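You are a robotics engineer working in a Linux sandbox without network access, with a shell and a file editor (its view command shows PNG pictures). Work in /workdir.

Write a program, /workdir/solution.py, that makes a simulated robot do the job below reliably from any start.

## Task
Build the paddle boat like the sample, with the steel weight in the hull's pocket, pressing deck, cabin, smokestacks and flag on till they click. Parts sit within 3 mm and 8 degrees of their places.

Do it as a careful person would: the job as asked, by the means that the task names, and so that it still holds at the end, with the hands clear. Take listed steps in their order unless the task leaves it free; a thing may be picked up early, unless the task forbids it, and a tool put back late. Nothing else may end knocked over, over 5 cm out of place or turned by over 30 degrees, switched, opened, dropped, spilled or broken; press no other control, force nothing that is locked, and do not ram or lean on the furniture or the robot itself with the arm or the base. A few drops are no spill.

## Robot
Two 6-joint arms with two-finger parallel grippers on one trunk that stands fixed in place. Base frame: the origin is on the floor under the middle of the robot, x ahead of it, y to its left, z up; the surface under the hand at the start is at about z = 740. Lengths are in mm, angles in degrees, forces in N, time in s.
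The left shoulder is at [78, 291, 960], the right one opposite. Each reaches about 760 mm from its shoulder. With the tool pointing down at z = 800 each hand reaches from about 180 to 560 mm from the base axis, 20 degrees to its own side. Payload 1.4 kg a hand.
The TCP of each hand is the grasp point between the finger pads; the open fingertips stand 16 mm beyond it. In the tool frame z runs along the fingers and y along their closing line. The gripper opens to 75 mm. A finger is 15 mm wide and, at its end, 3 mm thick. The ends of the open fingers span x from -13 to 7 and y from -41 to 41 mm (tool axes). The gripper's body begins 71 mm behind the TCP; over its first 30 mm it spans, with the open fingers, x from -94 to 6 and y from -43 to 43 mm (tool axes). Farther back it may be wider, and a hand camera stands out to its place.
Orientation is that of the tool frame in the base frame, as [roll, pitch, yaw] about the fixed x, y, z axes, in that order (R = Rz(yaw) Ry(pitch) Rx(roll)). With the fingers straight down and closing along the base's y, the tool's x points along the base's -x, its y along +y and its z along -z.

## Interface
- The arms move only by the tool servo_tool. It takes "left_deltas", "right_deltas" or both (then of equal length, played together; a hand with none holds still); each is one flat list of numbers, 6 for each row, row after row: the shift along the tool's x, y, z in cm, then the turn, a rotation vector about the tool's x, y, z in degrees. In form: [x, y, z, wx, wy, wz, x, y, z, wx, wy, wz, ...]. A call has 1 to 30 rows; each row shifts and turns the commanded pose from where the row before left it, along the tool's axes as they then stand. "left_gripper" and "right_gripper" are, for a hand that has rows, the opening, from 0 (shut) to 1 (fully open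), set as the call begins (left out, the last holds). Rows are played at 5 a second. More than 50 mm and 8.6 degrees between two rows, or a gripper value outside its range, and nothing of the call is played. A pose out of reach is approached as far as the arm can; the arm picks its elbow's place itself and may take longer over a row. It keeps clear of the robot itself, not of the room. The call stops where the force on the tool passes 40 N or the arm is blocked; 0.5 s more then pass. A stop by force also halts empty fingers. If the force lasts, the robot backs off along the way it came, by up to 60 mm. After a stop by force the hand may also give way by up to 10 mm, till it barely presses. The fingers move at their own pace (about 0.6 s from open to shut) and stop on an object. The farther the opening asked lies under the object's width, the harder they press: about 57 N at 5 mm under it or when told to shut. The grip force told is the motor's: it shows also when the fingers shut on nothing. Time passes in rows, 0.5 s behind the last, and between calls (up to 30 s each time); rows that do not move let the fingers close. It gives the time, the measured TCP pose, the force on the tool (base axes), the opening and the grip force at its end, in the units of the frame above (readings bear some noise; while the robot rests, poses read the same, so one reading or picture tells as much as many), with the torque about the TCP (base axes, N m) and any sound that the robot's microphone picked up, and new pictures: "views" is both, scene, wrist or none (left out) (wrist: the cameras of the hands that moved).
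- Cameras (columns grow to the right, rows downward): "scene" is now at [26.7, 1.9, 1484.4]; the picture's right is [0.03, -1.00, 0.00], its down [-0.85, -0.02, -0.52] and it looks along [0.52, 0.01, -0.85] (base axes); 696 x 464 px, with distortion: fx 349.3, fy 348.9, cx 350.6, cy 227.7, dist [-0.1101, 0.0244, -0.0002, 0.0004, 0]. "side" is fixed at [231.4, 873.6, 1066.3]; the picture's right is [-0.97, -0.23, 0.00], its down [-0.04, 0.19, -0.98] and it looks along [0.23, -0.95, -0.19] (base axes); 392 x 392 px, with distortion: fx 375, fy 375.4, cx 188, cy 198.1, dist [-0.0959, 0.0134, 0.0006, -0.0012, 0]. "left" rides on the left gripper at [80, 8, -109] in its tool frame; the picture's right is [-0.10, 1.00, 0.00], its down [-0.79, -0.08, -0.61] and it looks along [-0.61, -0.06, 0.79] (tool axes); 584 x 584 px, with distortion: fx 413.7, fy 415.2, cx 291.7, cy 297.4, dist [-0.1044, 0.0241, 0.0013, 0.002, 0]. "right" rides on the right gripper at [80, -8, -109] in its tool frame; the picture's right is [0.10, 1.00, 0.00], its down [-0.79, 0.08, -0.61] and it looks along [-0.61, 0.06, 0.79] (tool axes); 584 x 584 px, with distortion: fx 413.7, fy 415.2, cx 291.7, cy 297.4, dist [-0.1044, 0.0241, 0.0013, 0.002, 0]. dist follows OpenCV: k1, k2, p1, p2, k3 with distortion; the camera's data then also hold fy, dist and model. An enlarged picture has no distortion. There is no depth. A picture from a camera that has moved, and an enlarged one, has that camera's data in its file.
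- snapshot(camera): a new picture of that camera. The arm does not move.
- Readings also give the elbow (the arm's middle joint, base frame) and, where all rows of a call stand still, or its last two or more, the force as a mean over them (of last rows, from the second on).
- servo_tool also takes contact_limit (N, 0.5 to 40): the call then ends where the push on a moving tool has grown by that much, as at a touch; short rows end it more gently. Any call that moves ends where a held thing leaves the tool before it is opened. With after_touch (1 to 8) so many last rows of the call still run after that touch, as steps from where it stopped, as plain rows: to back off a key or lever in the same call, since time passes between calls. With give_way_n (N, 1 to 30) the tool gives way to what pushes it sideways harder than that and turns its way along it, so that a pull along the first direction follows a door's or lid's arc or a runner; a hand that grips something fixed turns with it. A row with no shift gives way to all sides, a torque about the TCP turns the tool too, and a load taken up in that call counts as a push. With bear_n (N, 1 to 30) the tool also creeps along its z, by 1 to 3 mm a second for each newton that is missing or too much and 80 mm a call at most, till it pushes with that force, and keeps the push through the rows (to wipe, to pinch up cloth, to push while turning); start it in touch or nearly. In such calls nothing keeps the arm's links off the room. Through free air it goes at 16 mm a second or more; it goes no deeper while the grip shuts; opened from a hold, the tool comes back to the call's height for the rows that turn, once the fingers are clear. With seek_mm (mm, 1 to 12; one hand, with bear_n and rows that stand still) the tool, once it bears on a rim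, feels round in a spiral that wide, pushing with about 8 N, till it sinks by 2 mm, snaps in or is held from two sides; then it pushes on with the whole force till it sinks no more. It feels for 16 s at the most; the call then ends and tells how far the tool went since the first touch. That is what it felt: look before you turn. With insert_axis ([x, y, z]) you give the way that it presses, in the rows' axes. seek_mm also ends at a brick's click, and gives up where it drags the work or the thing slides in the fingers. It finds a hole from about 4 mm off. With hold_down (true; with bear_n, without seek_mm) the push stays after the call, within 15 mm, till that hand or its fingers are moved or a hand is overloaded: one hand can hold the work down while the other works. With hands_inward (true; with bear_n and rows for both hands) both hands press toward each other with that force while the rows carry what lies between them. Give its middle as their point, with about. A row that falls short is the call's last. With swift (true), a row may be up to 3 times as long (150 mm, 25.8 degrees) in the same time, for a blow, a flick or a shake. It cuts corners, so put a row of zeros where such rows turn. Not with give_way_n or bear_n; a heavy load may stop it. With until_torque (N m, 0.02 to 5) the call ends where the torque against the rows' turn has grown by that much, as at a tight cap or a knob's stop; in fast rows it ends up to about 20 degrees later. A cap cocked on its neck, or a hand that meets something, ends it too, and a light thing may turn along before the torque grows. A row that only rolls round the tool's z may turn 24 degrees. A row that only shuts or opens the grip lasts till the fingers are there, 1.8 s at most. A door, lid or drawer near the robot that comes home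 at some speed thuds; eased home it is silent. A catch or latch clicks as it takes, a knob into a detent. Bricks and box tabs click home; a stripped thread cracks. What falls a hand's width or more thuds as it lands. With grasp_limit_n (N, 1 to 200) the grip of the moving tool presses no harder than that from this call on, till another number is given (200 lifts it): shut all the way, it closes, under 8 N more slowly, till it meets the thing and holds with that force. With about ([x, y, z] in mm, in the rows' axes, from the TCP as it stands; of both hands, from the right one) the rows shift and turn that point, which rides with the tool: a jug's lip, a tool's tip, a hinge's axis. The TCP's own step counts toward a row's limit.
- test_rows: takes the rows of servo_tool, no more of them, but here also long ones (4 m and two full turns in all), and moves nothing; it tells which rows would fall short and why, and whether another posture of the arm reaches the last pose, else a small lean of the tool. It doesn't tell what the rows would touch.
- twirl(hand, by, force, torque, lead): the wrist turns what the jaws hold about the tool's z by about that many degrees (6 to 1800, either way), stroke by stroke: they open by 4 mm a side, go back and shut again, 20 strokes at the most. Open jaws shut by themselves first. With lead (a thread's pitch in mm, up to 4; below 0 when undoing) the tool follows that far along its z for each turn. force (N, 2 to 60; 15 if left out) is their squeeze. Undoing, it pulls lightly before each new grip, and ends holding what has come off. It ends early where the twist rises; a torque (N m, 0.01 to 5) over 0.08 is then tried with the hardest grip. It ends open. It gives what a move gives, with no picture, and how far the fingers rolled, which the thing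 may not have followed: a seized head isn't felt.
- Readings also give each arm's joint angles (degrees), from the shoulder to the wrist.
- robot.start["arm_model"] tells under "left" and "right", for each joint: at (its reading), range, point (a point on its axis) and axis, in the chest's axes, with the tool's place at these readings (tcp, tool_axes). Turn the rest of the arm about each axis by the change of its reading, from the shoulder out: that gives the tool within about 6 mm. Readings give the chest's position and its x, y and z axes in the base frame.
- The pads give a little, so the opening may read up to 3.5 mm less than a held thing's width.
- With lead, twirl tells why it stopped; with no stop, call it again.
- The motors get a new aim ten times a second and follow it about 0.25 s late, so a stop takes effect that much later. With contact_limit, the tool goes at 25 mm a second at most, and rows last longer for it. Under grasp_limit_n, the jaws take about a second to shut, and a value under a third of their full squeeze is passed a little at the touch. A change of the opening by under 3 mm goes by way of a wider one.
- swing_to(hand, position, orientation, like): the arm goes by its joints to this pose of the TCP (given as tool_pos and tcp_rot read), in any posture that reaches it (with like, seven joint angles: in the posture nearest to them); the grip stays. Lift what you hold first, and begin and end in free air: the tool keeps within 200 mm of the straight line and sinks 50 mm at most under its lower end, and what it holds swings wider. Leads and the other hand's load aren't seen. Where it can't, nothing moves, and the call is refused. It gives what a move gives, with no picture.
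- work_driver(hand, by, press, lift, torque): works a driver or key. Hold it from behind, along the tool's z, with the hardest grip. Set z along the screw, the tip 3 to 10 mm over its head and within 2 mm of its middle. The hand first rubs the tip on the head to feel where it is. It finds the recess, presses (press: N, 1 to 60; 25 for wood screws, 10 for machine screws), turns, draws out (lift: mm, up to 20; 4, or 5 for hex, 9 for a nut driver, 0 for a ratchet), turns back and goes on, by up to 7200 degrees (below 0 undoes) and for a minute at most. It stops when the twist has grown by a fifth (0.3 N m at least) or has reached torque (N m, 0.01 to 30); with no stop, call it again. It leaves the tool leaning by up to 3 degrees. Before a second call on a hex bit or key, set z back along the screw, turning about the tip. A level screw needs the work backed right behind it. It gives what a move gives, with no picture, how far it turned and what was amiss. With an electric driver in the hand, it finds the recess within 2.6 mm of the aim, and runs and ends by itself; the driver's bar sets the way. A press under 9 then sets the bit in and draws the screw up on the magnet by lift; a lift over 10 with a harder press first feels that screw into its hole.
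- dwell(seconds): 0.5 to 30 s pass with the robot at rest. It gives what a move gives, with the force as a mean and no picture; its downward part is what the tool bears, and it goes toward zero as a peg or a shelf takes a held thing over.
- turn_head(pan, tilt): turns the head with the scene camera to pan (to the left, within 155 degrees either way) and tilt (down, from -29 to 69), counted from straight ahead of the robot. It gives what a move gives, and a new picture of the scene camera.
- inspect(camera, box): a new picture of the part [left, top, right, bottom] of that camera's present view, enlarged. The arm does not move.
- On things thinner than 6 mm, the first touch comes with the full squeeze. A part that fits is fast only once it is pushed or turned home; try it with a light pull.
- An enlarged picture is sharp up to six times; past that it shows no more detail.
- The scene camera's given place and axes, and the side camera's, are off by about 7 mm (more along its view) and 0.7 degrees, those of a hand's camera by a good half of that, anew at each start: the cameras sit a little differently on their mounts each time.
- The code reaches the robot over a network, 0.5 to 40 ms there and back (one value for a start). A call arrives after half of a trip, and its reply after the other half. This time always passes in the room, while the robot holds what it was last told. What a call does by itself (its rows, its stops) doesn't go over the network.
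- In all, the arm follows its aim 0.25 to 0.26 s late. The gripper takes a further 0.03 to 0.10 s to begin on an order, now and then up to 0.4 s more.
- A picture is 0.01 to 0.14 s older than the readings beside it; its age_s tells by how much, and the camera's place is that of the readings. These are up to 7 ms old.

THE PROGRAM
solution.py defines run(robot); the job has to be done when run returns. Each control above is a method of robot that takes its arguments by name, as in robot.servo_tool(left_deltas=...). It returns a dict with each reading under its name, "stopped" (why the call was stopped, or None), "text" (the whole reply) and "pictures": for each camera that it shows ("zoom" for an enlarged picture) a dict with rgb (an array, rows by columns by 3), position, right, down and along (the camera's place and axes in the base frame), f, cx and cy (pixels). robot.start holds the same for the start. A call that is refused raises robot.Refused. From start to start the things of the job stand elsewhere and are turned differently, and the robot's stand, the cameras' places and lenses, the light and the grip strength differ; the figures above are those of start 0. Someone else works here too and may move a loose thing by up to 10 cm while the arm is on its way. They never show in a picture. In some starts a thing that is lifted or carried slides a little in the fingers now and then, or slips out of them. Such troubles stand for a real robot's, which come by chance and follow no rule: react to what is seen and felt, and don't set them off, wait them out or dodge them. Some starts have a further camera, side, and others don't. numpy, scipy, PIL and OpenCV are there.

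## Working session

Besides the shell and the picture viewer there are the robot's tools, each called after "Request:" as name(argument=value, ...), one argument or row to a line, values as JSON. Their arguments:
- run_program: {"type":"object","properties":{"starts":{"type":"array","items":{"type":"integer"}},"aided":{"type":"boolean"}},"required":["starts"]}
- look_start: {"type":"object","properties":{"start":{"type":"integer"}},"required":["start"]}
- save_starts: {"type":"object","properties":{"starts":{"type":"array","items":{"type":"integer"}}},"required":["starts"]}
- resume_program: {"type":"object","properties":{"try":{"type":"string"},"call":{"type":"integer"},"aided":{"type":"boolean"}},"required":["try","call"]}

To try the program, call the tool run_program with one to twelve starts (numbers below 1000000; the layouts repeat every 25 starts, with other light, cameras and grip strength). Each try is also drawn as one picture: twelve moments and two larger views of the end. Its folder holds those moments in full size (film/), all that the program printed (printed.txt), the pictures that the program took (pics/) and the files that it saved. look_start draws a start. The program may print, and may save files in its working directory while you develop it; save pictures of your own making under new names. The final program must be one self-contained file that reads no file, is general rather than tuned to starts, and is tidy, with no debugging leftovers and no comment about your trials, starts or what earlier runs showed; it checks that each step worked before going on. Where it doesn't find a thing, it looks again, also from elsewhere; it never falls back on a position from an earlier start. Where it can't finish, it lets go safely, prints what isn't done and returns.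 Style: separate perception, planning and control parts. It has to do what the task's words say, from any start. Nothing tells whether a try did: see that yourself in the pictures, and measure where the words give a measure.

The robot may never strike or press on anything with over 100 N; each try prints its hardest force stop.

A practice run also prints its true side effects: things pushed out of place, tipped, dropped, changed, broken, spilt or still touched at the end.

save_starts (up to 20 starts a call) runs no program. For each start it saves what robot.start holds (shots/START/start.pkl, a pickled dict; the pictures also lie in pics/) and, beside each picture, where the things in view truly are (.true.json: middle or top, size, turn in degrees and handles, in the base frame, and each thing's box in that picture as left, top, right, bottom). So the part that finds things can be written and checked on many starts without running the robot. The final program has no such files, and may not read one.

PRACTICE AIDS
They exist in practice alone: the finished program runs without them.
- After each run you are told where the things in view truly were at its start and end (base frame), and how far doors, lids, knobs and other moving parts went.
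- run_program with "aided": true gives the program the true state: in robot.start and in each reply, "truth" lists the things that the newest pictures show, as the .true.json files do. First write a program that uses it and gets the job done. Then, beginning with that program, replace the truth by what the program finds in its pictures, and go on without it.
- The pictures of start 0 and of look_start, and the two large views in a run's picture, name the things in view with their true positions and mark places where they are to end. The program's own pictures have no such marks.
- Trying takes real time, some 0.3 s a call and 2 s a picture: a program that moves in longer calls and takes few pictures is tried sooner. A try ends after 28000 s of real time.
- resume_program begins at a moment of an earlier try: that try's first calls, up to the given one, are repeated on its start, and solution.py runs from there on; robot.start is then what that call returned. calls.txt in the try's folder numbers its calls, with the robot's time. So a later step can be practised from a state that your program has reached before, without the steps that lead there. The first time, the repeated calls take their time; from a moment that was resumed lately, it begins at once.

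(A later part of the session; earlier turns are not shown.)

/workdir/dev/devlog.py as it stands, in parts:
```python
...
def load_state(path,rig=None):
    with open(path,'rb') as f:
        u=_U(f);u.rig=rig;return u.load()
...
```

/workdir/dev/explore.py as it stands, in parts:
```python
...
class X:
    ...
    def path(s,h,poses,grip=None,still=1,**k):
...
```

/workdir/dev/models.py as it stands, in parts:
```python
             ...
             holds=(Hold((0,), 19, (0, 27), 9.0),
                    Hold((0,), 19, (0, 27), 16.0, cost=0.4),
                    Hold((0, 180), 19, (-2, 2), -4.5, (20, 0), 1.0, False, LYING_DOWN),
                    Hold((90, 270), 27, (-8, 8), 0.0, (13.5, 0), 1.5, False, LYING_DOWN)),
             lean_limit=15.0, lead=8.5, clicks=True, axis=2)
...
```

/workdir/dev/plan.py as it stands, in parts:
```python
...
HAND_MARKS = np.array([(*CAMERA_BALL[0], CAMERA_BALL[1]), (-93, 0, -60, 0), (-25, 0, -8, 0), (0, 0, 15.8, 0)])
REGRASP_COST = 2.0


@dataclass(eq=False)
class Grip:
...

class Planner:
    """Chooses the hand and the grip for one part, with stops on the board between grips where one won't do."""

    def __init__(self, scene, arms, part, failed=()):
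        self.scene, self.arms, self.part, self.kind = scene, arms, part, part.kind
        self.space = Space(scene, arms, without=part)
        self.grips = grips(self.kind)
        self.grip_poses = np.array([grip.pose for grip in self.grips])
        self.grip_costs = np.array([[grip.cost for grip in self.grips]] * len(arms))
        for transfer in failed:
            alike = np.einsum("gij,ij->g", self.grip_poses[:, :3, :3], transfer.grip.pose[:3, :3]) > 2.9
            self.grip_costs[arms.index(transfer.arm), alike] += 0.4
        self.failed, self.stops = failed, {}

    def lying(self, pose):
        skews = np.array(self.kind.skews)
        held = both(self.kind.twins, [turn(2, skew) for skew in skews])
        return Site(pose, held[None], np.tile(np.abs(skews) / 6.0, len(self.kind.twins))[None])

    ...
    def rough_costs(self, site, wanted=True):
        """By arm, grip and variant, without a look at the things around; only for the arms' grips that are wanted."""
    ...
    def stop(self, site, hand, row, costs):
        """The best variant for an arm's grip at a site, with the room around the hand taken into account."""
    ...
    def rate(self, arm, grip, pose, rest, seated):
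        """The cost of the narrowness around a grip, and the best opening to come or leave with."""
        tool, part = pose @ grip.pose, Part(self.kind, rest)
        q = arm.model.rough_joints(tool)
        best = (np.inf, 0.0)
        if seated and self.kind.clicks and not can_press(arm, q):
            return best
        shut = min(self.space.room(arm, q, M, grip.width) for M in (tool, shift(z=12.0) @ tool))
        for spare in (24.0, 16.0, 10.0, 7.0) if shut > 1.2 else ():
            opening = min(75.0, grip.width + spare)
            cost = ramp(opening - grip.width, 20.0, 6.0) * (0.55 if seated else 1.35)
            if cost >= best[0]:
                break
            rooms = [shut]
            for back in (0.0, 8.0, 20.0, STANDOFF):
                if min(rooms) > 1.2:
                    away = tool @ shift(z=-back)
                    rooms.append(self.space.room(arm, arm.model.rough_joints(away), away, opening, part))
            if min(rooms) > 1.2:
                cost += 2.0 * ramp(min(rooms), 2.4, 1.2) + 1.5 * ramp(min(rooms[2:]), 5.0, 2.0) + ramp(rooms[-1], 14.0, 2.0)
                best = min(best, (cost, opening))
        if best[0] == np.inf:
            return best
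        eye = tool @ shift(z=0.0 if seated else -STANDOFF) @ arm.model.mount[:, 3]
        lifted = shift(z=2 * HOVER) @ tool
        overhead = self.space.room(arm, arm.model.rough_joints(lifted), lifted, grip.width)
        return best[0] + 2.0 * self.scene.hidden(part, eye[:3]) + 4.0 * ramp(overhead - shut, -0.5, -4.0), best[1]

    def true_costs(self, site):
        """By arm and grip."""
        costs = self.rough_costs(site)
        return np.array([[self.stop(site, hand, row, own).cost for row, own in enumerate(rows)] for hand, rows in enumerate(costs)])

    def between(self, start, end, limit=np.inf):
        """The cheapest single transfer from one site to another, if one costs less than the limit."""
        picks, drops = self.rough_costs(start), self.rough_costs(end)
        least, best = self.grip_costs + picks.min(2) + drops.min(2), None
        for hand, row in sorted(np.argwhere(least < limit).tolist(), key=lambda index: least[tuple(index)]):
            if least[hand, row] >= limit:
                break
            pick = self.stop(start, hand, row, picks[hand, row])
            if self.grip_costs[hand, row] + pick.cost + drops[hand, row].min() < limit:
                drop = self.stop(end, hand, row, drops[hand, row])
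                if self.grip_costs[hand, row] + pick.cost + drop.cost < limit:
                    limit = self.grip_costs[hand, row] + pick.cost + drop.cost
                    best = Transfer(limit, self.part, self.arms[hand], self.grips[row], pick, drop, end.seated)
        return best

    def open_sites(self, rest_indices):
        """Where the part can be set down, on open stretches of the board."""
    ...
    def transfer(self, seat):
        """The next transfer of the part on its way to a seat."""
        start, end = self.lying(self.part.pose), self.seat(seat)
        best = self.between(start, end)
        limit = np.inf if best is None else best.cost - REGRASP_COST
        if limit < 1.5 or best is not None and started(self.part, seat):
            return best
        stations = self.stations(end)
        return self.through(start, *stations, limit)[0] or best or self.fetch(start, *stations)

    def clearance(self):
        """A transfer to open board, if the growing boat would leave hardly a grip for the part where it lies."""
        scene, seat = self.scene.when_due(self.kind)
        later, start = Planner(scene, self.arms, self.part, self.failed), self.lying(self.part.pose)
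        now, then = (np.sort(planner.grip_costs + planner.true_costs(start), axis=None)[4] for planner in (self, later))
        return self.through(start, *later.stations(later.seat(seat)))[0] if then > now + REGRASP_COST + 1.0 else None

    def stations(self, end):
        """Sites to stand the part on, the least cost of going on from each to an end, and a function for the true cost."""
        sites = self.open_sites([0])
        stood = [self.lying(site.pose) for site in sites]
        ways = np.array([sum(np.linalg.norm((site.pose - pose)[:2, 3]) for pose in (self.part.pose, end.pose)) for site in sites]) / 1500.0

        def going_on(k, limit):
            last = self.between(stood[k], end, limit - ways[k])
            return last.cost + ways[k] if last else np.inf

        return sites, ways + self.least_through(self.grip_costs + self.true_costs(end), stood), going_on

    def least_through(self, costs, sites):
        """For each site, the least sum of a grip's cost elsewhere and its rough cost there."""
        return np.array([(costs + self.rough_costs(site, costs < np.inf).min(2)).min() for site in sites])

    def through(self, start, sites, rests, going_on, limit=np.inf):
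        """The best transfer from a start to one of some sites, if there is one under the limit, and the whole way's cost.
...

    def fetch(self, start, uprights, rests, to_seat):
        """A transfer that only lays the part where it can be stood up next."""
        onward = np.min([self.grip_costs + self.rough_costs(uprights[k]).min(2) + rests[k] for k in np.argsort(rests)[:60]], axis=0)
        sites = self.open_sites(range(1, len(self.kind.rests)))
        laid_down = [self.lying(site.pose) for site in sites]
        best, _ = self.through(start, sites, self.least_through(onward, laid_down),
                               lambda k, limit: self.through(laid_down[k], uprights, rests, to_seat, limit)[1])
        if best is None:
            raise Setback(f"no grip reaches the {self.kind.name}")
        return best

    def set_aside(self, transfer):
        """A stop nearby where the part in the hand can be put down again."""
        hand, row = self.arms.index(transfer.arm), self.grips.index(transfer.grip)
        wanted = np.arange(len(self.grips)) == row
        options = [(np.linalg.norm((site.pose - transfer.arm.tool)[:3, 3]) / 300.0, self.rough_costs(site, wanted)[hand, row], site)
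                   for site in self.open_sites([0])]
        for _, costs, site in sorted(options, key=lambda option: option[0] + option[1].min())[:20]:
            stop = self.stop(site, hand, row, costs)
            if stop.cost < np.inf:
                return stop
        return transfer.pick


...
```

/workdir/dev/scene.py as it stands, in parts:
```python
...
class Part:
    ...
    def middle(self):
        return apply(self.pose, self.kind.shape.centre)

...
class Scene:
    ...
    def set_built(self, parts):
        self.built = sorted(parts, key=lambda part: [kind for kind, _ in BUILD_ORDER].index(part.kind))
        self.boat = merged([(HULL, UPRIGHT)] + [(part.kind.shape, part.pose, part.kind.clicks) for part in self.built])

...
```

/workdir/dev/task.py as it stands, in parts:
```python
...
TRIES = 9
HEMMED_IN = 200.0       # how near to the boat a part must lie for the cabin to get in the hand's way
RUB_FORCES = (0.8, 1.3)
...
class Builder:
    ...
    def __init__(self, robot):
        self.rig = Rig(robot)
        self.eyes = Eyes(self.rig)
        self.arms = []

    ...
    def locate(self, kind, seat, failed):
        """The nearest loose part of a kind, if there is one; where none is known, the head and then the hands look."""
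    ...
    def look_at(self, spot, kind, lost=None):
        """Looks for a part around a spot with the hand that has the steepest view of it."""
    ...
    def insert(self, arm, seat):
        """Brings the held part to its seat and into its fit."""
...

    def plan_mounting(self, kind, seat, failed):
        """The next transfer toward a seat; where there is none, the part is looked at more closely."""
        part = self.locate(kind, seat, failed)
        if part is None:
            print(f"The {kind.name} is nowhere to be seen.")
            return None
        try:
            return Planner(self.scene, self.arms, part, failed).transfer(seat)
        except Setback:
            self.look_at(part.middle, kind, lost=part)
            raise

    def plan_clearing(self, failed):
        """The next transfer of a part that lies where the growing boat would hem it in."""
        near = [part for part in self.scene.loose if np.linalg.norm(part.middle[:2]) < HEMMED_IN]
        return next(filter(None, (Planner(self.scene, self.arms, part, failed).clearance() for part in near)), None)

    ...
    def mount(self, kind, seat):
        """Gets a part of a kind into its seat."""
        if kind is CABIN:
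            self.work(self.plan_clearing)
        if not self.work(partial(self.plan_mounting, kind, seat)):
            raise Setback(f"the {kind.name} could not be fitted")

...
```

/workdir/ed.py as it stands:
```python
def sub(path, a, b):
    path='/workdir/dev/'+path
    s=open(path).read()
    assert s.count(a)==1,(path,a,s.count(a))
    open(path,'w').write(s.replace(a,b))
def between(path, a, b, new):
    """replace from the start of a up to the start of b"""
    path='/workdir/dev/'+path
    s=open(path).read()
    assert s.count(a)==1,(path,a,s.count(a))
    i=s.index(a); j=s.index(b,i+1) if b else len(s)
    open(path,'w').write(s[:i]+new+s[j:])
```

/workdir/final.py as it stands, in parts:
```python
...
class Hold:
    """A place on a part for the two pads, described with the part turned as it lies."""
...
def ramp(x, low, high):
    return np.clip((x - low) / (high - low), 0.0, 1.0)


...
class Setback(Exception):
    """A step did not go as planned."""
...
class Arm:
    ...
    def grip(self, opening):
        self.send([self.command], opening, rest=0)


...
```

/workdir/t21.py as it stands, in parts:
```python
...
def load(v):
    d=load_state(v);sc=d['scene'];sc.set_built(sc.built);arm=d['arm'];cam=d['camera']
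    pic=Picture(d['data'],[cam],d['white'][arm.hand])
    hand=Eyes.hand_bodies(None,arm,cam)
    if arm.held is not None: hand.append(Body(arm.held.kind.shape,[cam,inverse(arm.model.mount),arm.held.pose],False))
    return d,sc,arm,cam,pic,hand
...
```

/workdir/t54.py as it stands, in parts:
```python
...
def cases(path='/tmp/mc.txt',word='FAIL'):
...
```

```bash
cd /workdir; cp -r dev /tmp/dev_bak12; python - <<'E'
from ed import *
sub('plan.py','''REGRASP_COST = 2.0
''','''REGRASP_COST = 2.0
LEAST_ROOM = 1.2        # around a hand that grips; the hand's model is generous, so in need a little less than none will do
NEED_ROOM = -2.5
''')
sub('plan.py','''    def __init__(self, scene, arms, part, failed=()):
        self.scene, self.arms, self.part, self.kind = scene, arms, part, part.kind
''','''    def __init__(self, scene, arms, part, failed=(), least_room=LEAST_ROOM):
        self.scene, self.arms, self.part, self.kind, self.least_room = scene, arms, part, part.kind, least_room
''')
sub('plan.py','if shut > 1.2 else ():','if shut > self.least_room else ():')
sub('plan.py','''                if min(rooms) > 1.2:
                    away''','''                if min(rooms) > self.least_room:
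                    away''')
sub('plan.py','''            if min(rooms) > 1.2:
                cost += 2.0 * ramp(min(rooms), 2.4, 1.2) + 1.5 * ramp(min(rooms[2:]), 5.0, 2.0) + ramp(rooms[-1], 14.0, 2.0)
''','''            if min(rooms) > self.least_room:
                cost += 1.7 * max(0.0, 2.4 - min(rooms)) + 1.5 * ramp(min(rooms[2:]), 5.0, 2.0) + ramp(rooms[-1], 14.0, 2.0)
''')
between('plan.py','    def fetch(self','    def set_aside','''    def fetch(self, start, uprights, rests, to_seat):
        """A transfer that only puts the part where a further one can stand it up in the right way."""
        onward = np.full(self.grip_costs.shape, np.inf)
        for k in np.argsort(rests)[:60]:
            onward = np.minimum(onward, self.grip_costs + self.rough_costs(uprights[k]).min(2) + rests[k])
        sites = self.open_sites(range(len(self.kind.rests)))
        laid_down = [self.lying(site.pose) for site in sites]
        return self.through(start, sites, self.least_through(onward, laid_down),
                            lambda k, limit: self.through(laid_down[k], uprights, rests, to_seat, limit)[1])[0]

''')
sub('plan.py','''        """The next transfer of the part on its way to a seat."""''','''        """The next transfer of the part on its way to a seat, if there is a way."""''')
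between('task.py','    def plan_mounting','    def plan_clearing','''    def plan_mounting(self, kind, seat, failed):
        """The next transfer toward a seat. Where there is none, the part is looked at more closely, and less room must do."""
        for least_room in (LEAST_ROOM, NEED_ROOM):
            part = self.locate(kind, seat, failed)
            if part is None:
                print(f"The {kind.name} is nowhere to be seen.")
                return None
            transfer = Planner(self.scene, self.arms, part, failed, least_room).transfer(seat)
            if transfer is not None:
                return transfer
            self.look_at(part.middle, kind, lost=part)
        raise Setback(f"no grip reaches the {kind.name}")

''')
sub('task.py','if kind is CABIN:\n            self.work','if kind in (WEIGHT, CABIN):\n            self.work')
sub('task.py',"# how near to the boat a part must lie for the cabin to get in the hand's way","# how near to the hull a part must lie for the growing boat to get in the hand's way")
E
cat > t56.py <<'E'
from t54 import *
for i,(l,scene,arms,part,seat) in enumerate(cases()):
    if i%2!=int(sys.argv[1]): continue
    t=time.time();tr=Planner(scene,arms,part,(),NEED_ROOM).transfer(seat);t=time.time()-t
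    built=scene.built;scene.set_built([]);cl=Planner(scene,arms,part).clearance()
    print(l,'| bold',tr and ('%.1f'%tr.cost,tr.final,tr.drop.rest[:2,3]),'%.0fs'%t,'| early',cl and '%.1f'%cl.cost,flush=True)
E
(python t56.py 0 > /tmp/a0.txt 2>&1 &  python t56.py 1 > /tmp/a1.txt 2>&1; wait); cat /tmp/a0.txt /tmp/a1.txt
```

```text
12 [574.  55.] smokestack 5 38 110 yaw 100 lean 0 | bold None 3s | early None
15 [ 475. -334.] flag 7 52 137 yaw 170 lean 0  | bold None 8s | early None
17 [630.  17.] deck 2 -216 19 yaw 121 lean 0 | bold ('1.7', False, array([-188.,    0.])) 7s | early None
18 [465.   2.] smokestack 6 -1 134 yaw 121 lean 0  | bold None 10s | early None
19 [575.  67.] flag 7 56 117 yaw 164 lean 0 | bold None 5s | early None
19 [575.  67.] steel weight 0 59 133 yaw 352 lean 0 | bold None 3s | early None
21 [577. -42.] flag 7 61 123 yaw 271 lean 0 | bold ('10.3', False, array([124. ,   6.6])) 2s | early None
22 [629.  58.] life ring 3 84 122 yaw 204 lean 0 | bold None 3s | early None
23 [477.  57.] flag 7 247 -143 yaw 146 lean 0 | bold ('6.7', False, array([129.7, -98.3])) 6s | early None
4 [570.  60.] life ring 3 76 102 yaw 251 lean 0  | bold ('9.9', True, array([-59.,   0.])) 5s | early None
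14 [512.  57.] flag 7 114 112 yaw 6 lean 0 | bold None 6s | early None
16 [569. -39.] steel weight 0 -189 -139 yaw 17 lean 0 | bold ('6.3', True, array([-19.,   0.])) 2s | early None
17 [630.  17.] flag 7 57 56 yaw 345 lean 0 | bold None 4s | early None
19 [575.  67.] cabin 4 17 131 yaw 221 lean 20 | bold None 4s | early None
19 [575.  67.] life ring 3 30 86 yaw 296 lean 0  | bold ('10.6', True, array([-59.,   0.])) 4s | early None
2 [ 414. -255.] life ring 3 219 -117 yaw 94 lean 0  | bold None 10s | early None
22 [629.  58.] deck 2 -230 102 yaw 180 lean 0 | bold ('2.2', False, array([-136.,  -95.])) 12s | early None
22 [629.  58.] smokestack 5 95 139 yaw 92 lean 0 | bold None 2s | early None
23 [477.  57.] smokestack 6 308 133 yaw 132 lean 0 | bold None 11s | early None
6 [417.   4.] flag 7 65 113 yaw 35 lean 0 | bold None 10s | early 1.0
```

```bash
cd /workdir; python - <<'E'
from ed import *
sub('plan.py','''        now, then = (np.sort(planner.grip_costs + planner.true_costs(start), axis=None)[4] for planner in (self, later))
''','''        now, then = (np.sort(np.minimum(planner.grip_costs + planner.true_costs(start), 20.0), axis=None)[:5].mean()
                     for planner in (self, later))
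''')
E
cat > t57.py <<'E'
from t54 import *
for i,(l,scene,arms,part,seat) in enumerate(cases()):
    if part.middle[1]<50 or part.kind in (DECK,WEIGHT) or i%2!=int(sys.argv[1]): continue
    built=scene.built;scene.set_built([]);P=Planner(scene,arms,part);cl=P.clearance();st=P.lying(part.pose)
    print(l,'rough',(P.rough_costs(st).min(2)<np.inf).sum(1),'true',(P.true_costs(st)<np.inf).sum(1),'| early',cl and '%.1f'%cl.cost,flush=True)
E
(python t57.py 0 > /tmp/a0.txt 2>&1 &  python t57.py 1 > /tmp/a1.txt 2>&1; wait); cat /tmp/a0.txt /tmp/a1.txt
```

```text
12 [574.  55.] smokestack 5 38 110 yaw 100 lean 0 rough [0 0] true [0 0] | early None
15 [ 475. -334.] flag 7 52 137 yaw 170 lean 0  rough [ 0 93] true [0 0] | early None
18 [465.   2.] smokestack 6 -1 134 yaw 121 lean 0  rough [7 5] true [0 0] | early None
19 [575.  67.] flag 7 56 117 yaw 164 lean 0 rough [0 0] true [0 0] | early None
21 [577. -42.] flag 7 61 123 yaw 271 lean 0 rough [0 4] true [0 0] | early None
22 [629.  58.] life ring 3 84 122 yaw 204 lean 0 rough [0 0] true [0 0] | early None
4 [570.  60.] life ring 3 76 102 yaw 251 lean 0  rough [0 2] true [0 0] | early None
14 [512.  57.] flag 7 114 112 yaw 6 lean 0 rough [6 0] true [0 0] | early None
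17 [630.  17.] flag 7 57 56 yaw 345 lean 0 rough [0 0] true [0 0] | early None
19 [575.  67.] cabin 4 17 131 yaw 221 lean 20 rough [1 0] true [0 0] | early None
19 [575.  67.] life ring 3 30 86 yaw 296 lean 0  rough [2 2] true [0 0] | early None
22 [629.  58.] smokestack 5 95 139 yaw 92 lean 0 rough [0 0] true [0 0] | early None
23 [477.  57.] smokestack 6 308 133 yaw 132 lean 0 rough [ 0 28] true [0 0] | early None
6 [417.   4.] flag 7 65 113 yaw 35 lean 0 rough [52 50] true [3 5] | early 1.0
```

```bash
cd /workdir; cat > t58.py <<'E'
from t54 import *
FLAG.holds+=(Hold(ALL_ROUND,16,(0,15),10.5,cost=2.0,firm=False),)
if len(sys.argv)>2: FLAG.holds+=(Hold((0,180),4,(15,46),30.0,cost=2.5,firm=False),);FLAG.skews=(0,-15,15,-30,30)
STACK.holds+=(Hold((0,),19,(0,27),21.5,cost=2.0,firm=False),)
for i,(l,scene,arms,part,seat) in enumerate(c for c in cases() if c[3].kind in (STACK,FLAG)):
    if i%2!=int(sys.argv[1]): continue
    t=time.time();tr=Planner(scene,arms,part,(),NEED_ROOM).transfer(seat);t=time.time()-t
    built=scene.built;scene.set_built([]);cl=Planner(scene,arms,part).clearance()
    print(l,'| bold',tr and ('%.1f'%tr.cost,tr.final,tr.grip.width),'%.0fs'%t,'| early',cl and '%.1f'%cl.cost,flush=True)
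E
(python t58.py 0 > /tmp/a0.txt 2>&1 &  python t58.py 1 > /tmp/a1.txt 2>&1; wait); cat /tmp/a0.txt /tmp/a1.txt; echo; (python t58.py 0 m > /tmp/a0.txt 2>&1 &  python t58.py 1 m > /tmp/a1.txt 2>&1; wait); cat /tmp/a0.txt /tmp/a1.txt | grep flag
```

```text
12 [574.  55.] smokestack 5 38 110 yaw 100 lean 0 | bold ('4.7', False, 19) 1s | early None
15 [ 475. -334.] flag 7 52 137 yaw 170 lean 0  | bold None 8s | early None
18 [465.   2.] smokestack 6 -1 134 yaw 121 lean 0  | bold None 11s | early None
21 [577. -42.] flag 7 61 123 yaw 271 lean 0 | bold ('6.7', False, 16) 2s | early None
23 [477.  57.] flag 7 247 -143 yaw 146 lean 0 | bold ('5.7', False, 16) 8s | early None
6 [417.   4.] flag 7 65 113 yaw 35 lean 0 | bold None 10s | early 1.0
14 [512.  57.] flag 7 114 112 yaw 6 lean 0 | bold None 7s | early None
17 [630.  17.] flag 7 57 56 yaw 345 lean 0 | bold None 5s | early None
19 [575.  67.] flag 7 56 117 yaw 164 lean 0 | bold None 5s | early None
22 [629.  58.] smokestack 5 95 139 yaw 92 lean 0 | bold None 3s | early None
23 [477.  57.] smokestack 6 308 133 yaw 132 lean 0 | bold None 10s | early None

15 [ 475. -334.] flag 7 52 137 yaw 170 lean 0  | bold None 13s | early None
21 [577. -42.] flag 7 61 123 yaw 271 lean 0 | bold ('6.7', False, 16) 3s | early None
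23 [477.  57.] flag 7 247 -143 yaw 146 lean 0 | bold ('2.5', False, 4) 22s | early None
6 [417.   4.] flag 7 65 113 yaw 35 lean 0 | bold ('4.3', False, 16) 26s | early 1.0
14 [512.  57.] flag 7 114 112 yaw 6 lean 0 | bold ('13.2', False, 16) 4s | early None
17 [630.  17.] flag 7 57 56 yaw 345 lean 0 | bold ('15.2', True, 16) 2s | early None
19 [575.  67.] flag 7 56 117 yaw 164 lean 0 | bold ('12.0', False, 4) 2s | early None
```

```bash
cd /workdir; python - <<'E'
from ed import *
sub('models.py','''                    Hold((0,), 19, (0, 27), 16.0, cost=0.4),
''','''                    Hold((0,), 19, (0, 27), 16.0, cost=0.4),
                    Hold((0,), 19, (0, 27), 21.0, cost=2.0, firm=False),
''')
E
cat > t59.py <<'E'
import sys,glob,os,pickle,time;sys.path.insert(0,'dev')
from task import *
firsts=pickle.load(open('/tmp/firsts.pkl','rb'))
for n in range(int(sys.argv[1]),25,2):
    d=load_state(firsts[n]);s=d['eyes']['scene'];arms=d['b']['arms'];s.set_built([]);t=time.time();out=[]
    for part in s.loose:
        if np.linalg.norm(part.middle[:2])<HEMMED_IN:
            tr=Planner(s,arms,part).clearance()
            if tr: out.append((part.kind.name,part.middle[:2].round(0),'%.1f'%tr.cost,tr.grip.width,tr.drop.rest[:2,3].round(0)))
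    print(n,'%.0fs'%(time.time()-t),out,flush=True)
E
(python t59.py 0 > /tmp/a0.txt 2>&1 &  python t59.py 1 > /tmp/a1.txt 2>&1; wait); cat /tmp/a0.txt /tmp/a1.txt
```

```text
0 58s []
2 30s []
4 5s []
6 29s []
8 23s []
10 46s [('flag', array([94., 76.]), '0.9', 16, array([127.,   6.]))]
12 40s []
14 33s []
16 16s []
18 11s []
20 32s []
22 3s []
24 7s []
1 9s []
3 24s []
5 39s []
7 63s []
9 11s []
11 14s []
13 31s []
15 17s []
17 3s []
19 32s []
21 12s []
23 24s []
```

```bash
cd /workdir; python - <<'E'
from ed import *
between('plan.py','        now, then = (np.sort','    def stations','''        if later.few_best(start) < self.few_best(start) + REGRASP_COST + 1.0:
            return None
        return self.through(start, *later.stations(later.seat(seat)))[0]

    def few_best(self, site):
        """The mean cost of the five best grips at a site."""
        costs, best = self.rough_costs(site), [20.0] * 5
        least = self.grip_costs + costs.min(2)
        for hand, row in in_order(least, best[-1]):
            if least[hand, row] < best[-1]:
                best = sorted(best + [self.grip_costs[hand, row] + self.stop(site, hand, row, costs[hand, row]).cost])[:5]
        return np.mean(best)

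''')
sub('plan.py','for hand, row in sorted(np.argwhere(least < limit).tolist(), key=lambda index: least[tuple(index)]):','for hand, row in in_order(least, limit):')
sub('plan.py','''class Planner:
''','''def in_order(costs, limit):
    """The indices of the costs under a limit, the least first."""
    return sorted(np.argwhere(costs < limit).tolist(), key=lambda index: costs[tuple(index)])


class Planner:
''')
E
(python t59.py 0 > /tmp/a0.txt 2>&1 &  python t59.py 1 > /tmp/a1.txt 2>&1; wait); cat /tmp/a0.txt /tmp/a1.txt | tr '\n' ';'
nohup python t53.py 3 700 > /tmp/mc1.err 2>&1 &
```

```text
0 5s [];2 11s [];4 2s [];6 2s [];8 3s [];10 9s [('flag', array([94., 76.]), '0.9', 16, array([127.,   6.]))];12 6s [];14 5s [];16 3s [];18 6s [];20 2s [];22 1s [];24 3s [];1 1s [];3 2s [];5 4s [];7 5s [];9 1s [];11 5s [];13 1s [];15 1s [];17 1s [];19 1s [];21 1s [];23 6s [];
```

Request:
run_program(
  starts=[341,342,343,344,345,346,347,348,349,350,352,360],
)

```text
start 341: the program ran to its end; ended at 399 s after 257 calls; force stops 0; side effects: none; picture: runs/060_start341/film.png
truly, at the start (base frame, mm): steel weight middle [421.0, 13.0, 749.0], turned -105.0 degrees; paddle wheel axle middle [478.0, 60.0, 770.0], turned 179.0 degrees; orange life ring middle [504.0, -60.0, 757.0], turned 13.0 degrees; white deck middle [659.0, 97.0, 764.0], turned -83.0 degrees; yellow cabin middle [472.0, 309.0, 768.0], turned 173.0 degrees; red smokestack middle [462.0, -337.0, 765.0], turned 108.0 degrees; red smokestack middle [464.0, -250.0, 765.0], turned 77.0 degrees; green flag middle [540.0, -205.0, 775.0], turned -164.0 degrees; red pennant middle [470.0, 395.0, 782.0], turned -90.0 degrees; yellow hopper middle [540.0, 398.0, 773.0], turned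 -90.0 degrees; blue hull middle [575.0, -44.0, 766.0], turned -90.0 degrees; red pennant middle [470.0, 458.0, 782.0], turned -90.0 degrees; boat work board middle [568.0, -50.0, 750.0], turned -90.0 degrees; door middle [-150.0, -572.0, 999.0], turned to 0.0 degrees (shut 0.0, open 100.0)
truly, at the end (base frame, mm): steel weight middle [575.0, -25.0, 761.0], turned -90.0 degrees; paddle wheel axle middle [575.0, -25.0, 772.0], turned 90.0 degrees; orange life ring middle [574.0, 16.0, 788.0], turned -30.0 degrees; white deck middle [575.0, -44.0, 788.0], turned -90.0 degrees; yellow cabin middle [575.0, -37.0, 799.0], turned 90.0 degrees; red smokestack middle [575.0, -52.0, 821.0], turned 167.0 degrees; red smokestack middle [575.0, -22.0, 821.0], turned 107.0 degrees; green flag middle [575.0, -96.0, 807.0], turned -89.0 degrees
truly, parts that move: door turns from 0 (shut) to 100 (open) degrees: 0 at the start, 0 to 0 on the way, 0 at the end
The boat is built.

start 342: the program ran to its end; ended at 865 s after 657 calls; force stops 0; side effects: none; picture: runs/060_start342/film.png
truly, at the start (base frame, mm): steel weight middle [497.0, 50.0, 757.0], turned 36.0 degrees; paddle wheel axle middle [552.0, 264.0, 770.0], turned 65.0 degrees; orange life ring middle [541.0, -199.0, 757.0], turned 75.0 degrees; white deck middle [695.0, 236.0, 764.0], turned -93.0 degrees; yellow cabin middle [478.0, 163.0, 765.0], turned 64.0 degrees; red smokestack middle [526.0, -317.0, 765.0], turned 63.0 degrees; red smokestack middle [617.0, -120.0, 765.0], turned -125.0 degrees; green flag middle [587.0, -312.0, 775.0], turned 30.0 degrees; blue hull middle [625.0, 6.0, 766.0], turned -90.0 degrees; boat work board middle [618.0, 0.0, 750.0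], turned -90.0 degrees
truly, at the end (base frame, mm): steel weight middle [625.0, 27.0, 761.0], turned 90.0 degrees; paddle wheel axle middle [626.0, 27.0, 772.0], turned 90.0 degrees; orange life ring middle [625.0, 66.0, 788.0], turned 110.0 degrees; white deck middle [625.0, 7.0, 788.0], turned -90.0 degrees; yellow cabin middle [625.0, 14.0, 799.0], turned 90.0 degrees; red smokestack middle [625.0, -1.0, 821.0], turned 112.0 degrees; red smokestack middle [625.0, 29.0, 821.0], turned -110.0 degrees; green flag middle [625.0, -45.0, 807.0], turned -90.0 degrees
Setback: stopped in row 11 (left hand): the held thing left the tool; the commanded pose is now the measured one.
Setback: the life ring does not go in.
Setback: stopped in row 2 (right hand): the arm was blocked; the commanded pose is now the measured one.
The boat is built.

start 343: the program ran to its end; ended at 413 s after 282 calls; force stops 0; side effects: none; picture: runs/060_start343/film.png
truly, at the start (base frame, mm): steel weight middle [319.0, 66.0, 749.0], turned 78.0 degrees; paddle wheel axle middle [351.0, 341.0, 765.0], turned -90.0 degrees; orange life ring middle [540.0, -4.0, 757.0], turned 158.0 degrees; white deck middle [610.0, 152.0, 760.0], turned -91.0 degrees; yellow cabin middle [552.0, 327.0, 768.0], turned 168.0 degrees; red smokestack middle [380.0, -17.0, 765.0], turned 50.0 degrees; red smokestack middle [414.0, -331.0, 765.0], turned -73.0 degrees; green flag middle [332.0, -300.0, 763.0], turned 35.0 degrees; blue hull middle [475.0, 6.0, 766.0], turned -90.0 degrees; boat work board middle [468.0, 0.0, 750.0], turned -90.0 degrees; sample boat middle [545.0, -243.0, 793.0], turned -90.0 degrees; red pennant middle [370.0, 445.0, 782.0], turned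 -90.0 degrees; yellow hopper middle [440.0, 448.0, 773.0], turned -90.0 degrees; red pennant middle [370.0, 508.0, 782.0], turned -90.0 degrees; sample mill middle [543.0, 489.0, 878.0], turned -90.0 degrees
truly, at the end (base frame, mm): steel weight middle [474.0, 25.0, 761.0], turned 90.0 degrees; paddle wheel axle middle [476.0, 25.0, 772.0], turned -90.0 degrees; orange life ring middle [474.0, 66.0, 788.0], turned 143.0 degrees; white deck middle [474.0, 6.0, 788.0], turned -90.0 degrees; yellow cabin middle [475.0, 13.0, 799.0], turned 89.0 degrees; red smokestack middle [475.0, 28.0, 821.0], turned 65.0 degrees; red smokestack middle [474.0, -2.0, 821.0], turned -8.0 degrees; green flag middle [474.0, -46.0, 807.0], turned -90.0 degrees; red pennant middle [370.0, 445.0, 782.0], turned -90.0 degrees; yellow hopper middle [440.0, 448.0, 773.0], turned -90.0 degrees
The boat is built.

start 344: the program ran to its end; ended at 490 s after 328 calls; force stops 0; side effects: none; picture: runs/060_start344/film.png
truly, at the start (base frame, mm): steel weight middle [448.0, -39.0, 757.0], turned -125.0 degrees; paddle wheel axle middle [473.0, 351.0, 770.0], turned -19.0 degrees; orange life ring middle [540.0, -305.0, 757.0], turned -99.0 degrees; white deck middle [617.0, 341.0, 764.0], turned 123.0 degrees; yellow cabin middle [469.0, 122.0, 768.0], turned 175.0 degrees; red smokestack middle [689.0, 146.0, 765.0], turned 142.0 degrees; red smokestack middle [426.0, -202.0, 749.0], turned -92.0 degrees; green flag middle [666.0, -74.0, 775.0], turned -153.0 degrees; red pennant middle [470.0, 495.0, 782.0], turned -90.0 degrees; red pennant middle [470.0, 558.0, 782.0], turned -90.0 degrees; yellow hopper middle [540.0, 498.0, 773.0], turned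 -90.0 degrees; purple pail middle [472.0, 632.0, 766.0], turned -90.0 degrees; green sieve middle [532.0, 593.0, 760.0], turned -90.0 degrees; white catch pan middle [480.0, 705.0, 760.0], turned -2.0 degrees; sample mill middle [643.0, 539.0, 878.0], turned -90.0 degrees
truly, at the end (base frame, mm): steel weight middle [574.0, 76.0, 761.0], turned -90.0 degrees; paddle wheel axle middle [575.0, 75.0, 772.0], turned -90.0 degrees; orange life ring middle [574.0, 117.0, 788.0], turned -28.0 degrees; white deck middle [574.0, 57.0, 788.0], turned -90.0 degrees; yellow cabin middle [574.0, 64.0, 799.0], turned -90.0 degrees; red smokestack middle [574.0, 79.0, 821.0], turned 143.0 degrees; red smokestack middle [574.0, 49.0, 821.0], turned 106.0 degrees; green flag middle [574.0, 5.0, 807.0], turned -89.0 degrees
Setback: the smokestack is not where it was.
The boat is built.

start 345: the program ran to its end; ended at 353 s after 246 calls; force stops 0; side effects: none; picture: runs/060_start345/film.png
truly, at the start (base frame, mm): steel weight middle [319.0, 158.0, 745.0], turned 114.0 degrees; paddle wheel axle middle [467.0, 244.0, 770.0], turned -27.0 degrees; orange life ring middle [558.0, -71.0, 757.0], turned 96.0 degrees; white deck middle [557.0, 166.0, 764.0], turned -95.0 degrees; yellow cabin middle [463.0, 82.0, 768.0], turned 0.0 degrees; red smokestack middle [356.0, -153.0, 765.0], turned 11.0 degrees; red smokestack middle [378.0, -368.0, 765.0], turned 3.0 degrees; green flag middle [317.0, -257.0, 763.0], turned 173.0 degrees; blue hull middle [475.0, -44.0, 766.0], turned -90.0 degrees; boat work board middle [468.0, -50.0, 750.0], turned -90.0 degrees; sample boat middle [545.0, -293.0, 793.0], turned -90.0 degrees; red pennant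 middle [370.0, 395.0, 782.0], turned -90.0 degrees; yellow hopper middle [440.0, 398.0, 773.0], turned -90.0 degrees; red pennant middle [370.0, 458.0, 782.0], turned -90.0 degrees; sample mill middle [543.0, 439.0, 878.0], turned -90.0 degrees; green sieve middle [432.0, 493.0, 760.0], turned -90.0 degrees
truly, at the end (base frame, mm): steel weight middle [474.0, -24.0, 761.0], turned 90.0 degrees; paddle wheel axle middle [475.0, -24.0, 772.0], turned -90.0 degrees; orange life ring middle [473.0, 15.0, 788.0], turned 95.0 degrees; white deck middle [474.0, -43.0, 788.0], turned -90.0 degrees; yellow cabin middle [474.0, -36.0, 799.0], turned -90.0 degrees; red smokestack middle [475.0, -21.0, 821.0], turned 10.0 degrees; red smokestack middle [474.0, -51.0, 821.0], turned 77.0 degrees; green flag middle [475.0, -95.0, 807.0], turned -90.0 degrees; red pennant middle [370.0, 395.0, 782.0], turned -90.0 degrees; yellow hopper middle [440.0, 398.0, 773.0], turned -90.0 degrees; sample mill middle [543.0, 439.0, 878.0], turned -90.0 degrees; red pennant middle [370.0, 458.0, 782.0], turned -90.0 degrees
The boat is built.

start 346: the program ran to its end; ended at 424 s after 276 calls; force stops 0; side effects: none; picture: runs/060_start346/film.png
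truly, at the start (base frame, mm): steel weight middle [637.0, 73.0, 757.0], turned 40.0 degrees; paddle wheel axle middle [475.0, 41.0, 770.0], turned 170.0 degrees; orange life ring middle [569.0, -277.0, 757.0], turned -19.0 degrees; white deck middle [622.0, 159.0, 764.0], turned -160.0 degrees; yellow cabin middle [455.0, 236.0, 768.0], turned 46.0 degrees; red smokestack middle [488.0, -39.0, 765.0], turned -113.0 degrees; red smokestack middle [476.0, -164.0, 765.0], turned 123.0 degrees; green flag middle [481.0, -339.0, 775.0], turned 52.0 degrees; red pennant middle [470.0, 458.0, 782.0], turned -90.0 degrees; red pennant middle [470.0, 395.0, 782.0], turned -90.0 degrees; purple pail middle [472.0, 532.0, 766.0], turned -90.0 degrees; boat work board middle [568.0, -50.0, 750.0], turned -90.0 degrees; blue hull middle [575.0, -44.0, 766.0], turned -90.0 degrees; white catch pan middle [480.0, 605.0, 760.0], turned -2.0 degrees; yellow hopper middle [540.0, 398.0, 773.0], turned -90.0 degrees; green sieve middle [532.0, 493.0, 760.0], turned -90.0 degrees
truly, at the end (base frame, mm): steel weight middle [574.0, -24.0, 761.0], turned 90.0 degrees; paddle wheel axle middle [575.0, -24.0, 772.0], turned 90.0 degrees; orange life ring middle [574.0, 18.0, 788.0], turned 19.0 degrees; white deck middle [574.0, -43.0, 788.0], turned -90.0 degrees; yellow cabin middle [574.0, -36.0, 799.0], turned 90.0 degrees; red smokestack middle [574.0, -21.0, 821.0], turned -115.0 degrees; red smokestack middle [574.0, -51.0, 821.0], turned 170.0 degrees; green flag middle [574.0, -95.0, 807.0], turned -90.0 degrees
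The boat is built.

start 347: the program ran to its end; ended at 446 s after 302 calls; force stops 0; side effects: none; picture: runs/060_start347/film.png
truly, at the start (base frame, mm): steel weight middle [510.0, 233.0, 757.0], turned -130.0 degrees; paddle wheel axle middle [542.0, 396.0, 770.0], turned -105.0 degrees; orange life ring middle [525.0, -171.0, 757.0], turned 2.0 degrees; white deck middle [731.0, 332.0, 764.0], turned -53.0 degrees; yellow cabin middle [735.0, 152.0, 768.0], turned 145.0 degrees; red smokestack middle [464.0, -160.0, 753.0], turned 155.0 degrees; red smokestack middle [553.0, -315.0, 765.0], turned 65.0 degrees; green flag middle [470.0, -63.0, 763.0], turned 171.0 degrees; red pennant middle [520.0, 495.0, 782.0], turned -90.0 degrees; red pennant middle [520.0, 558.0, 782.0], turned -90.0 degrees; yellow hopper middle [590.0, 498.0, 773.0], turned -90.0 degrees; green sieve middle [582.0, 593.0, 760.0], turned -90.0 degrees; white catch pan middle [530.0, 705.0, 760.0], turned -2.0 degrees; boat work board middle [618.0, 50.0, 750.0], turned -90.0 degrees; sample boat middle [695.0, -193.0, 793.0], turned -90.0 degrees; blue hull middle [625.0, 56.0, 766.0], turned -90.0 degrees
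truly, at the end (base frame, mm): steel weight middle [624.0, 76.0, 761.0], turned -91.0 degrees; paddle wheel axle middle [625.0, 75.0, 772.0], turned -90.0 degrees; orange life ring middle [626.0, 115.0, 788.0], turned 5.0 degrees; white deck middle [624.0, 57.0, 788.0], turned -90.0 degrees; yellow cabin middle [624.0, 64.0, 799.0], turned 90.0 degrees; red smokestack middle [625.0, 79.0, 821.0], turned -175.0 degrees; red smokestack middle [624.0, 49.0, 821.0], turned 114.0 degrees; green flag middle [624.0, 5.0, 807.0], turned -90.0 degrees
The boat is built.

start 348: the program ran to its end; ended at 403 s after 273 calls; force stops 0; side effects: none; picture: runs/060_start348/film.png
truly, at the start (base frame, mm): steel weight middle [433.0, 204.0, 757.0], turned -135.0 degrees; paddle wheel axle middle [535.0, 376.0, 770.0], turned -10.0 degrees; orange life ring middle [392.0, 25.0, 757.0], turned 98.0 degrees; white deck middle [603.0, 67.0, 762.0], turned 57.0 degrees; yellow cabin middle [609.0, 311.0, 764.0], turned 159.0 degrees; red smokestack middle [358.0, 128.0, 765.0], turned -35.0 degrees; red smokestack middle [397.0, -84.0, 765.0], turned 110.0 degrees; green flag middle [324.0, -187.0, 763.0], turned 141.0 degrees; boat work board middle [467.0, 50.0, 750.0], turned -90.0 degrees; blue hull middle [475.0, 56.0, 766.0], turned -90.0 degrees; red pennant middle [370.0, 495.0, 782.0], turned -90.0 degrees; yellow hopper middle [440.0, 498.0, 773.0], turned -90.0 degrees; sample boat middle [545.0, -193.0, 793.0], turned -90.0 degrees; red pennant middle [370.0, 558.0, 782.0], turned -90.0 degrees; sample mill middle [543.0, 539.0, 878.0], turned -90.0 degrees; green sieve middle [432.0, 593.0, 760.0], turned -90.0 degrees
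truly, at the end (base frame, mm): steel weight middle [474.0, 75.0, 761.0], turned 89.0 degrees; paddle wheel axle middle [475.0, 75.0, 772.0], turned -90.0 degrees; orange life ring middle [475.0, 115.0, 788.0], turned 86.0 degrees; white deck middle [474.0, 56.0, 788.0], turned -90.0 degrees; yellow cabin middle [474.0, 63.0, 799.0], turned 90.0 degrees; red smokestack middle [474.0, 78.0, 821.0], turned -38.0 degrees; red smokestack middle [474.0, 48.0, 821.0], turned 93.0 degrees; green flag middle [474.0, 4.0, 807.0], turned -90.0 degrees
The boat is built.

start 349: the program ran to its end; ended at 377 s after 254 calls; force stops 0; side effects: none; picture: runs/060_start349/film.png
truly, at the start (base frame, mm): steel weight middle [626.0, 250.0, 757.0], turned 160.0 degrees; paddle wheel axle middle [484.0, 268.0, 770.0], turned -98.0 degrees; orange life ring middle [382.0, -166.0, 752.0], turned -154.0 degrees; white deck middle [642.0, 132.0, 764.0], turned 109.0 degrees; yellow cabin middle [615.0, 332.0, 768.0], turned 57.0 degrees; red smokestack middle [455.0, 116.0, 765.0], turned -4.0 degrees; red smokestack middle [406.0, -227.0, 765.0], turned -37.0 degrees; green flag middle [437.0, -134.0, 775.0], turned -67.0 degrees; blue hull middle [525.0, 56.0, 766.0], turned -90.0 degrees; boat work board middle [518.0, 50.0, 750.0], turned -90.0 degrees; red pennant middle [420.0, 495.0, 782.0], turned -90.0 degrees; yellow hopper middle [490.0, 498.0, 773.0], turned -90.0 degrees; sample boat middle [595.0, -193.0, 793.0], turned -90.0 degrees; red pennant middle [420.0, 558.0, 782.0], turned -90.0 degrees; sample mill middle [593.0, 539.0, 878.0], turned -90.0 degrees
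truly, at the end (base frame, mm): steel weight middle [524.0, 74.0, 761.0], turned 90.0 degrees; paddle wheel axle middle [524.0, 75.0, 772.0], turned -90.0 degrees; orange life ring middle [523.0, 115.0, 788.0], turned -32.0 degrees; white deck middle [524.0, 56.0, 788.0], turned -90.0 degrees; yellow cabin middle [524.0, 63.0, 799.0], turned 90.0 degrees; red smokestack middle [524.0, 78.0, 821.0], turned -2.0 degrees; red smokestack middle [524.0, 48.0, 821.0], turned 11.0 degrees; green flag middle [525.0, 4.0, 807.0], turned -89.0 degrees
The boat is built.

start 350: the program ran to its end; ended at 366 s after 270 calls; force stops 0; side effects: none; picture: runs/060_start350/film.png
truly, at the start (base frame, mm): steel weight middle [358.0, 34.0, 757.0], turned -34.0 degrees; paddle wheel axle middle [408.0, 253.0, 770.0], turned 130.0 degrees; orange life ring middle [375.0, 105.0, 757.0], turned -118.0 degrees; white deck middle [591.0, 246.0, 764.0], turned -102.0 degrees; yellow cabin middle [465.0, 232.0, 768.0], turned -85.0 degrees; red smokestack middle [342.0, -89.0, 765.0], turned 144.0 degrees; red smokestack middle [466.0, -278.0, 765.0], turned -60.0 degrees; green flag middle [392.0, -266.0, 775.0], turned 78.0 degrees; blue hull middle [475.0, 56.0, 766.0], turned -90.0 degrees; boat work board middle [468.0, 50.0, 750.0], turned -90.0 degrees; sample boat middle [545.0, -193.0, 793.0], turned -90.0 degrees; red pennant middle [370.0, 495.0, 782.0], turned -90.0 degrees; yellow hopper middle [440.0, 498.0, 773.0], turned -90.0 degrees
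truly, at the end (base frame, mm): steel weight middle [474.0, 77.0, 761.0], turned -90.0 degrees; paddle wheel axle middle [475.0, 76.0, 772.0], turned 90.0 degrees; orange life ring middle [475.0, 116.0, 788.0], turned -165.0 degrees; white deck middle [474.0, 57.0, 788.0], turned -90.0 degrees; yellow cabin middle [474.0, 64.0, 799.0], turned -90.0 degrees; red smokestack middle [475.0, 79.0, 821.0], turned 174.0 degrees; red smokestack middle [474.0, 49.0, 821.0], turned 3.0 degrees; green flag middle [475.0, 5.0, 807.0], turned -90.0 degrees; red pennant middle [370.0, 495.0, 782.0], turned -90.0 degrees
The boat is built.

start 352: the program ran to its end; ended at 509 s after 334 calls; force stops 0; side effects: none; picture: runs/060_start352/film.png
truly, at the start (base frame, mm): steel weight middle [600.0, -260.0, 753.0], turned 109.0 degrees; paddle wheel axle middle [568.0, 59.0, 765.0], turned -157.0 degrees; orange life ring middle [282.0, -250.0, 757.0], turned 170.0 degrees; white deck middle [599.0, -168.0, 764.0], turned -41.0 degrees; yellow cabin middle [475.0, -351.0, 768.0], turned 30.0 degrees; red smokestack middle [353.0, -228.0, 765.0], turned 155.0 degrees; red smokestack middle [181.0, -471.0, 765.0], turned 65.0 degrees; green flag middle [409.0, -367.0, 775.0], turned 149.0 degrees; sample boat middle [284.0, -487.0, 793.0], turned -135.0 degrees; blue hull middle [411.0, -260.0, 766.0], turned -135.0 degrees; boat work board middle [401.0, -260.0, 750.0], turned -135.0 degrees
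truly, at the end (base frame, mm): steel weight middle [426.0, -247.0, 761.0], turned -135.0 degrees; paddle wheel axle middle [426.0, -247.0, 772.0], turned 46.0 degrees; orange life ring middle [453.0, -220.0, 788.0], turned 166.0 degrees; white deck middle [412.0, -260.0, 788.0], turned -135.0 degrees; yellow cabin middle [417.0, -256.0, 799.0], turned 45.0 degrees; red smokestack middle [427.0, -245.0, 821.0], turned 114.0 degrees; red smokestack middle [406.0, -266.0, 821.0], turned 157.0 degrees; green flag middle [375.0, -297.0, 807.0], turned -134.0 degrees; sample boat middle [284.0, -487.0, 793.0], turned -135.0 degrees; blue hull middle [412.0, -261.0, 766.0], turned -135.0 degrees
The boat is built.

start 360: the program ran to its end; ended at 415 s after 276 calls; force stops 0; side effects: none; picture: runs/060_start360/film.png
truly, at the start (base frame, mm): steel weight middle [572.0, 122.0, 757.0], turned 119.0 degrees; paddle wheel axle middle [357.0, 326.0, 770.0], turned 176.0 degrees; orange life ring middle [459.0, -270.0, 757.0], turned 150.0 degrees; white deck middle [494.0, 246.0, 764.0], turned -24.0 degrees; yellow cabin middle [625.0, 225.0, 756.0], turned -89.0 degrees; red smokestack middle [415.0, 50.0, 765.0], turned 141.0 degrees; red smokestack middle [343.0, 151.0, 765.0], turned -168.0 degrees; green flag middle [552.0, -38.0, 775.0], turned 120.0 degrees; blue hull middle [475.0, 56.0, 766.0], turned -90.0 degrees; boat work board middle [468.0, 50.0, 750.0], turned -90.0 degrees; red pennant middle [370.0, 495.0, 782.0], turned -90.0 degrees; sample boat middle [545.0, -193.0, 793.0], turned -90.0 degrees; yellow hopper middle [440.0, 498.0, 773.0], turned -90.0 degrees; red pennant middle [370.0, 558.0, 782.0], turned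 -90.0 degrees; sample mill middle [543.0, 539.0, 878.0], turned -90.0 degrees; green sieve middle [432.0, 593.0, 760.0], turned -90.0 degrees
truly, at the end (base frame, mm): steel weight middle [474.0, 75.0, 761.0], turned 91.0 degrees; paddle wheel axle middle [475.0, 74.0, 772.0], turned 91.0 degrees; orange life ring middle [475.0, 116.0, 788.0], turned -143.0 degrees; white deck middle [475.0, 56.0, 788.0], turned -90.0 degrees; yellow cabin middle [475.0, 63.0, 799.0], turned -90.0 degrees; red smokestack middle [475.0, 78.0, 821.0], turned 81.0 degrees; red smokestack middle [475.0, 48.0, 821.0], turned 163.0 degrees; green flag middle [475.0, 4.0, 807.0], turned -90.0 degrees; red pennant middle [370.0, 495.0, 782.0], turned -90.0 degrees
The boat is built.
```

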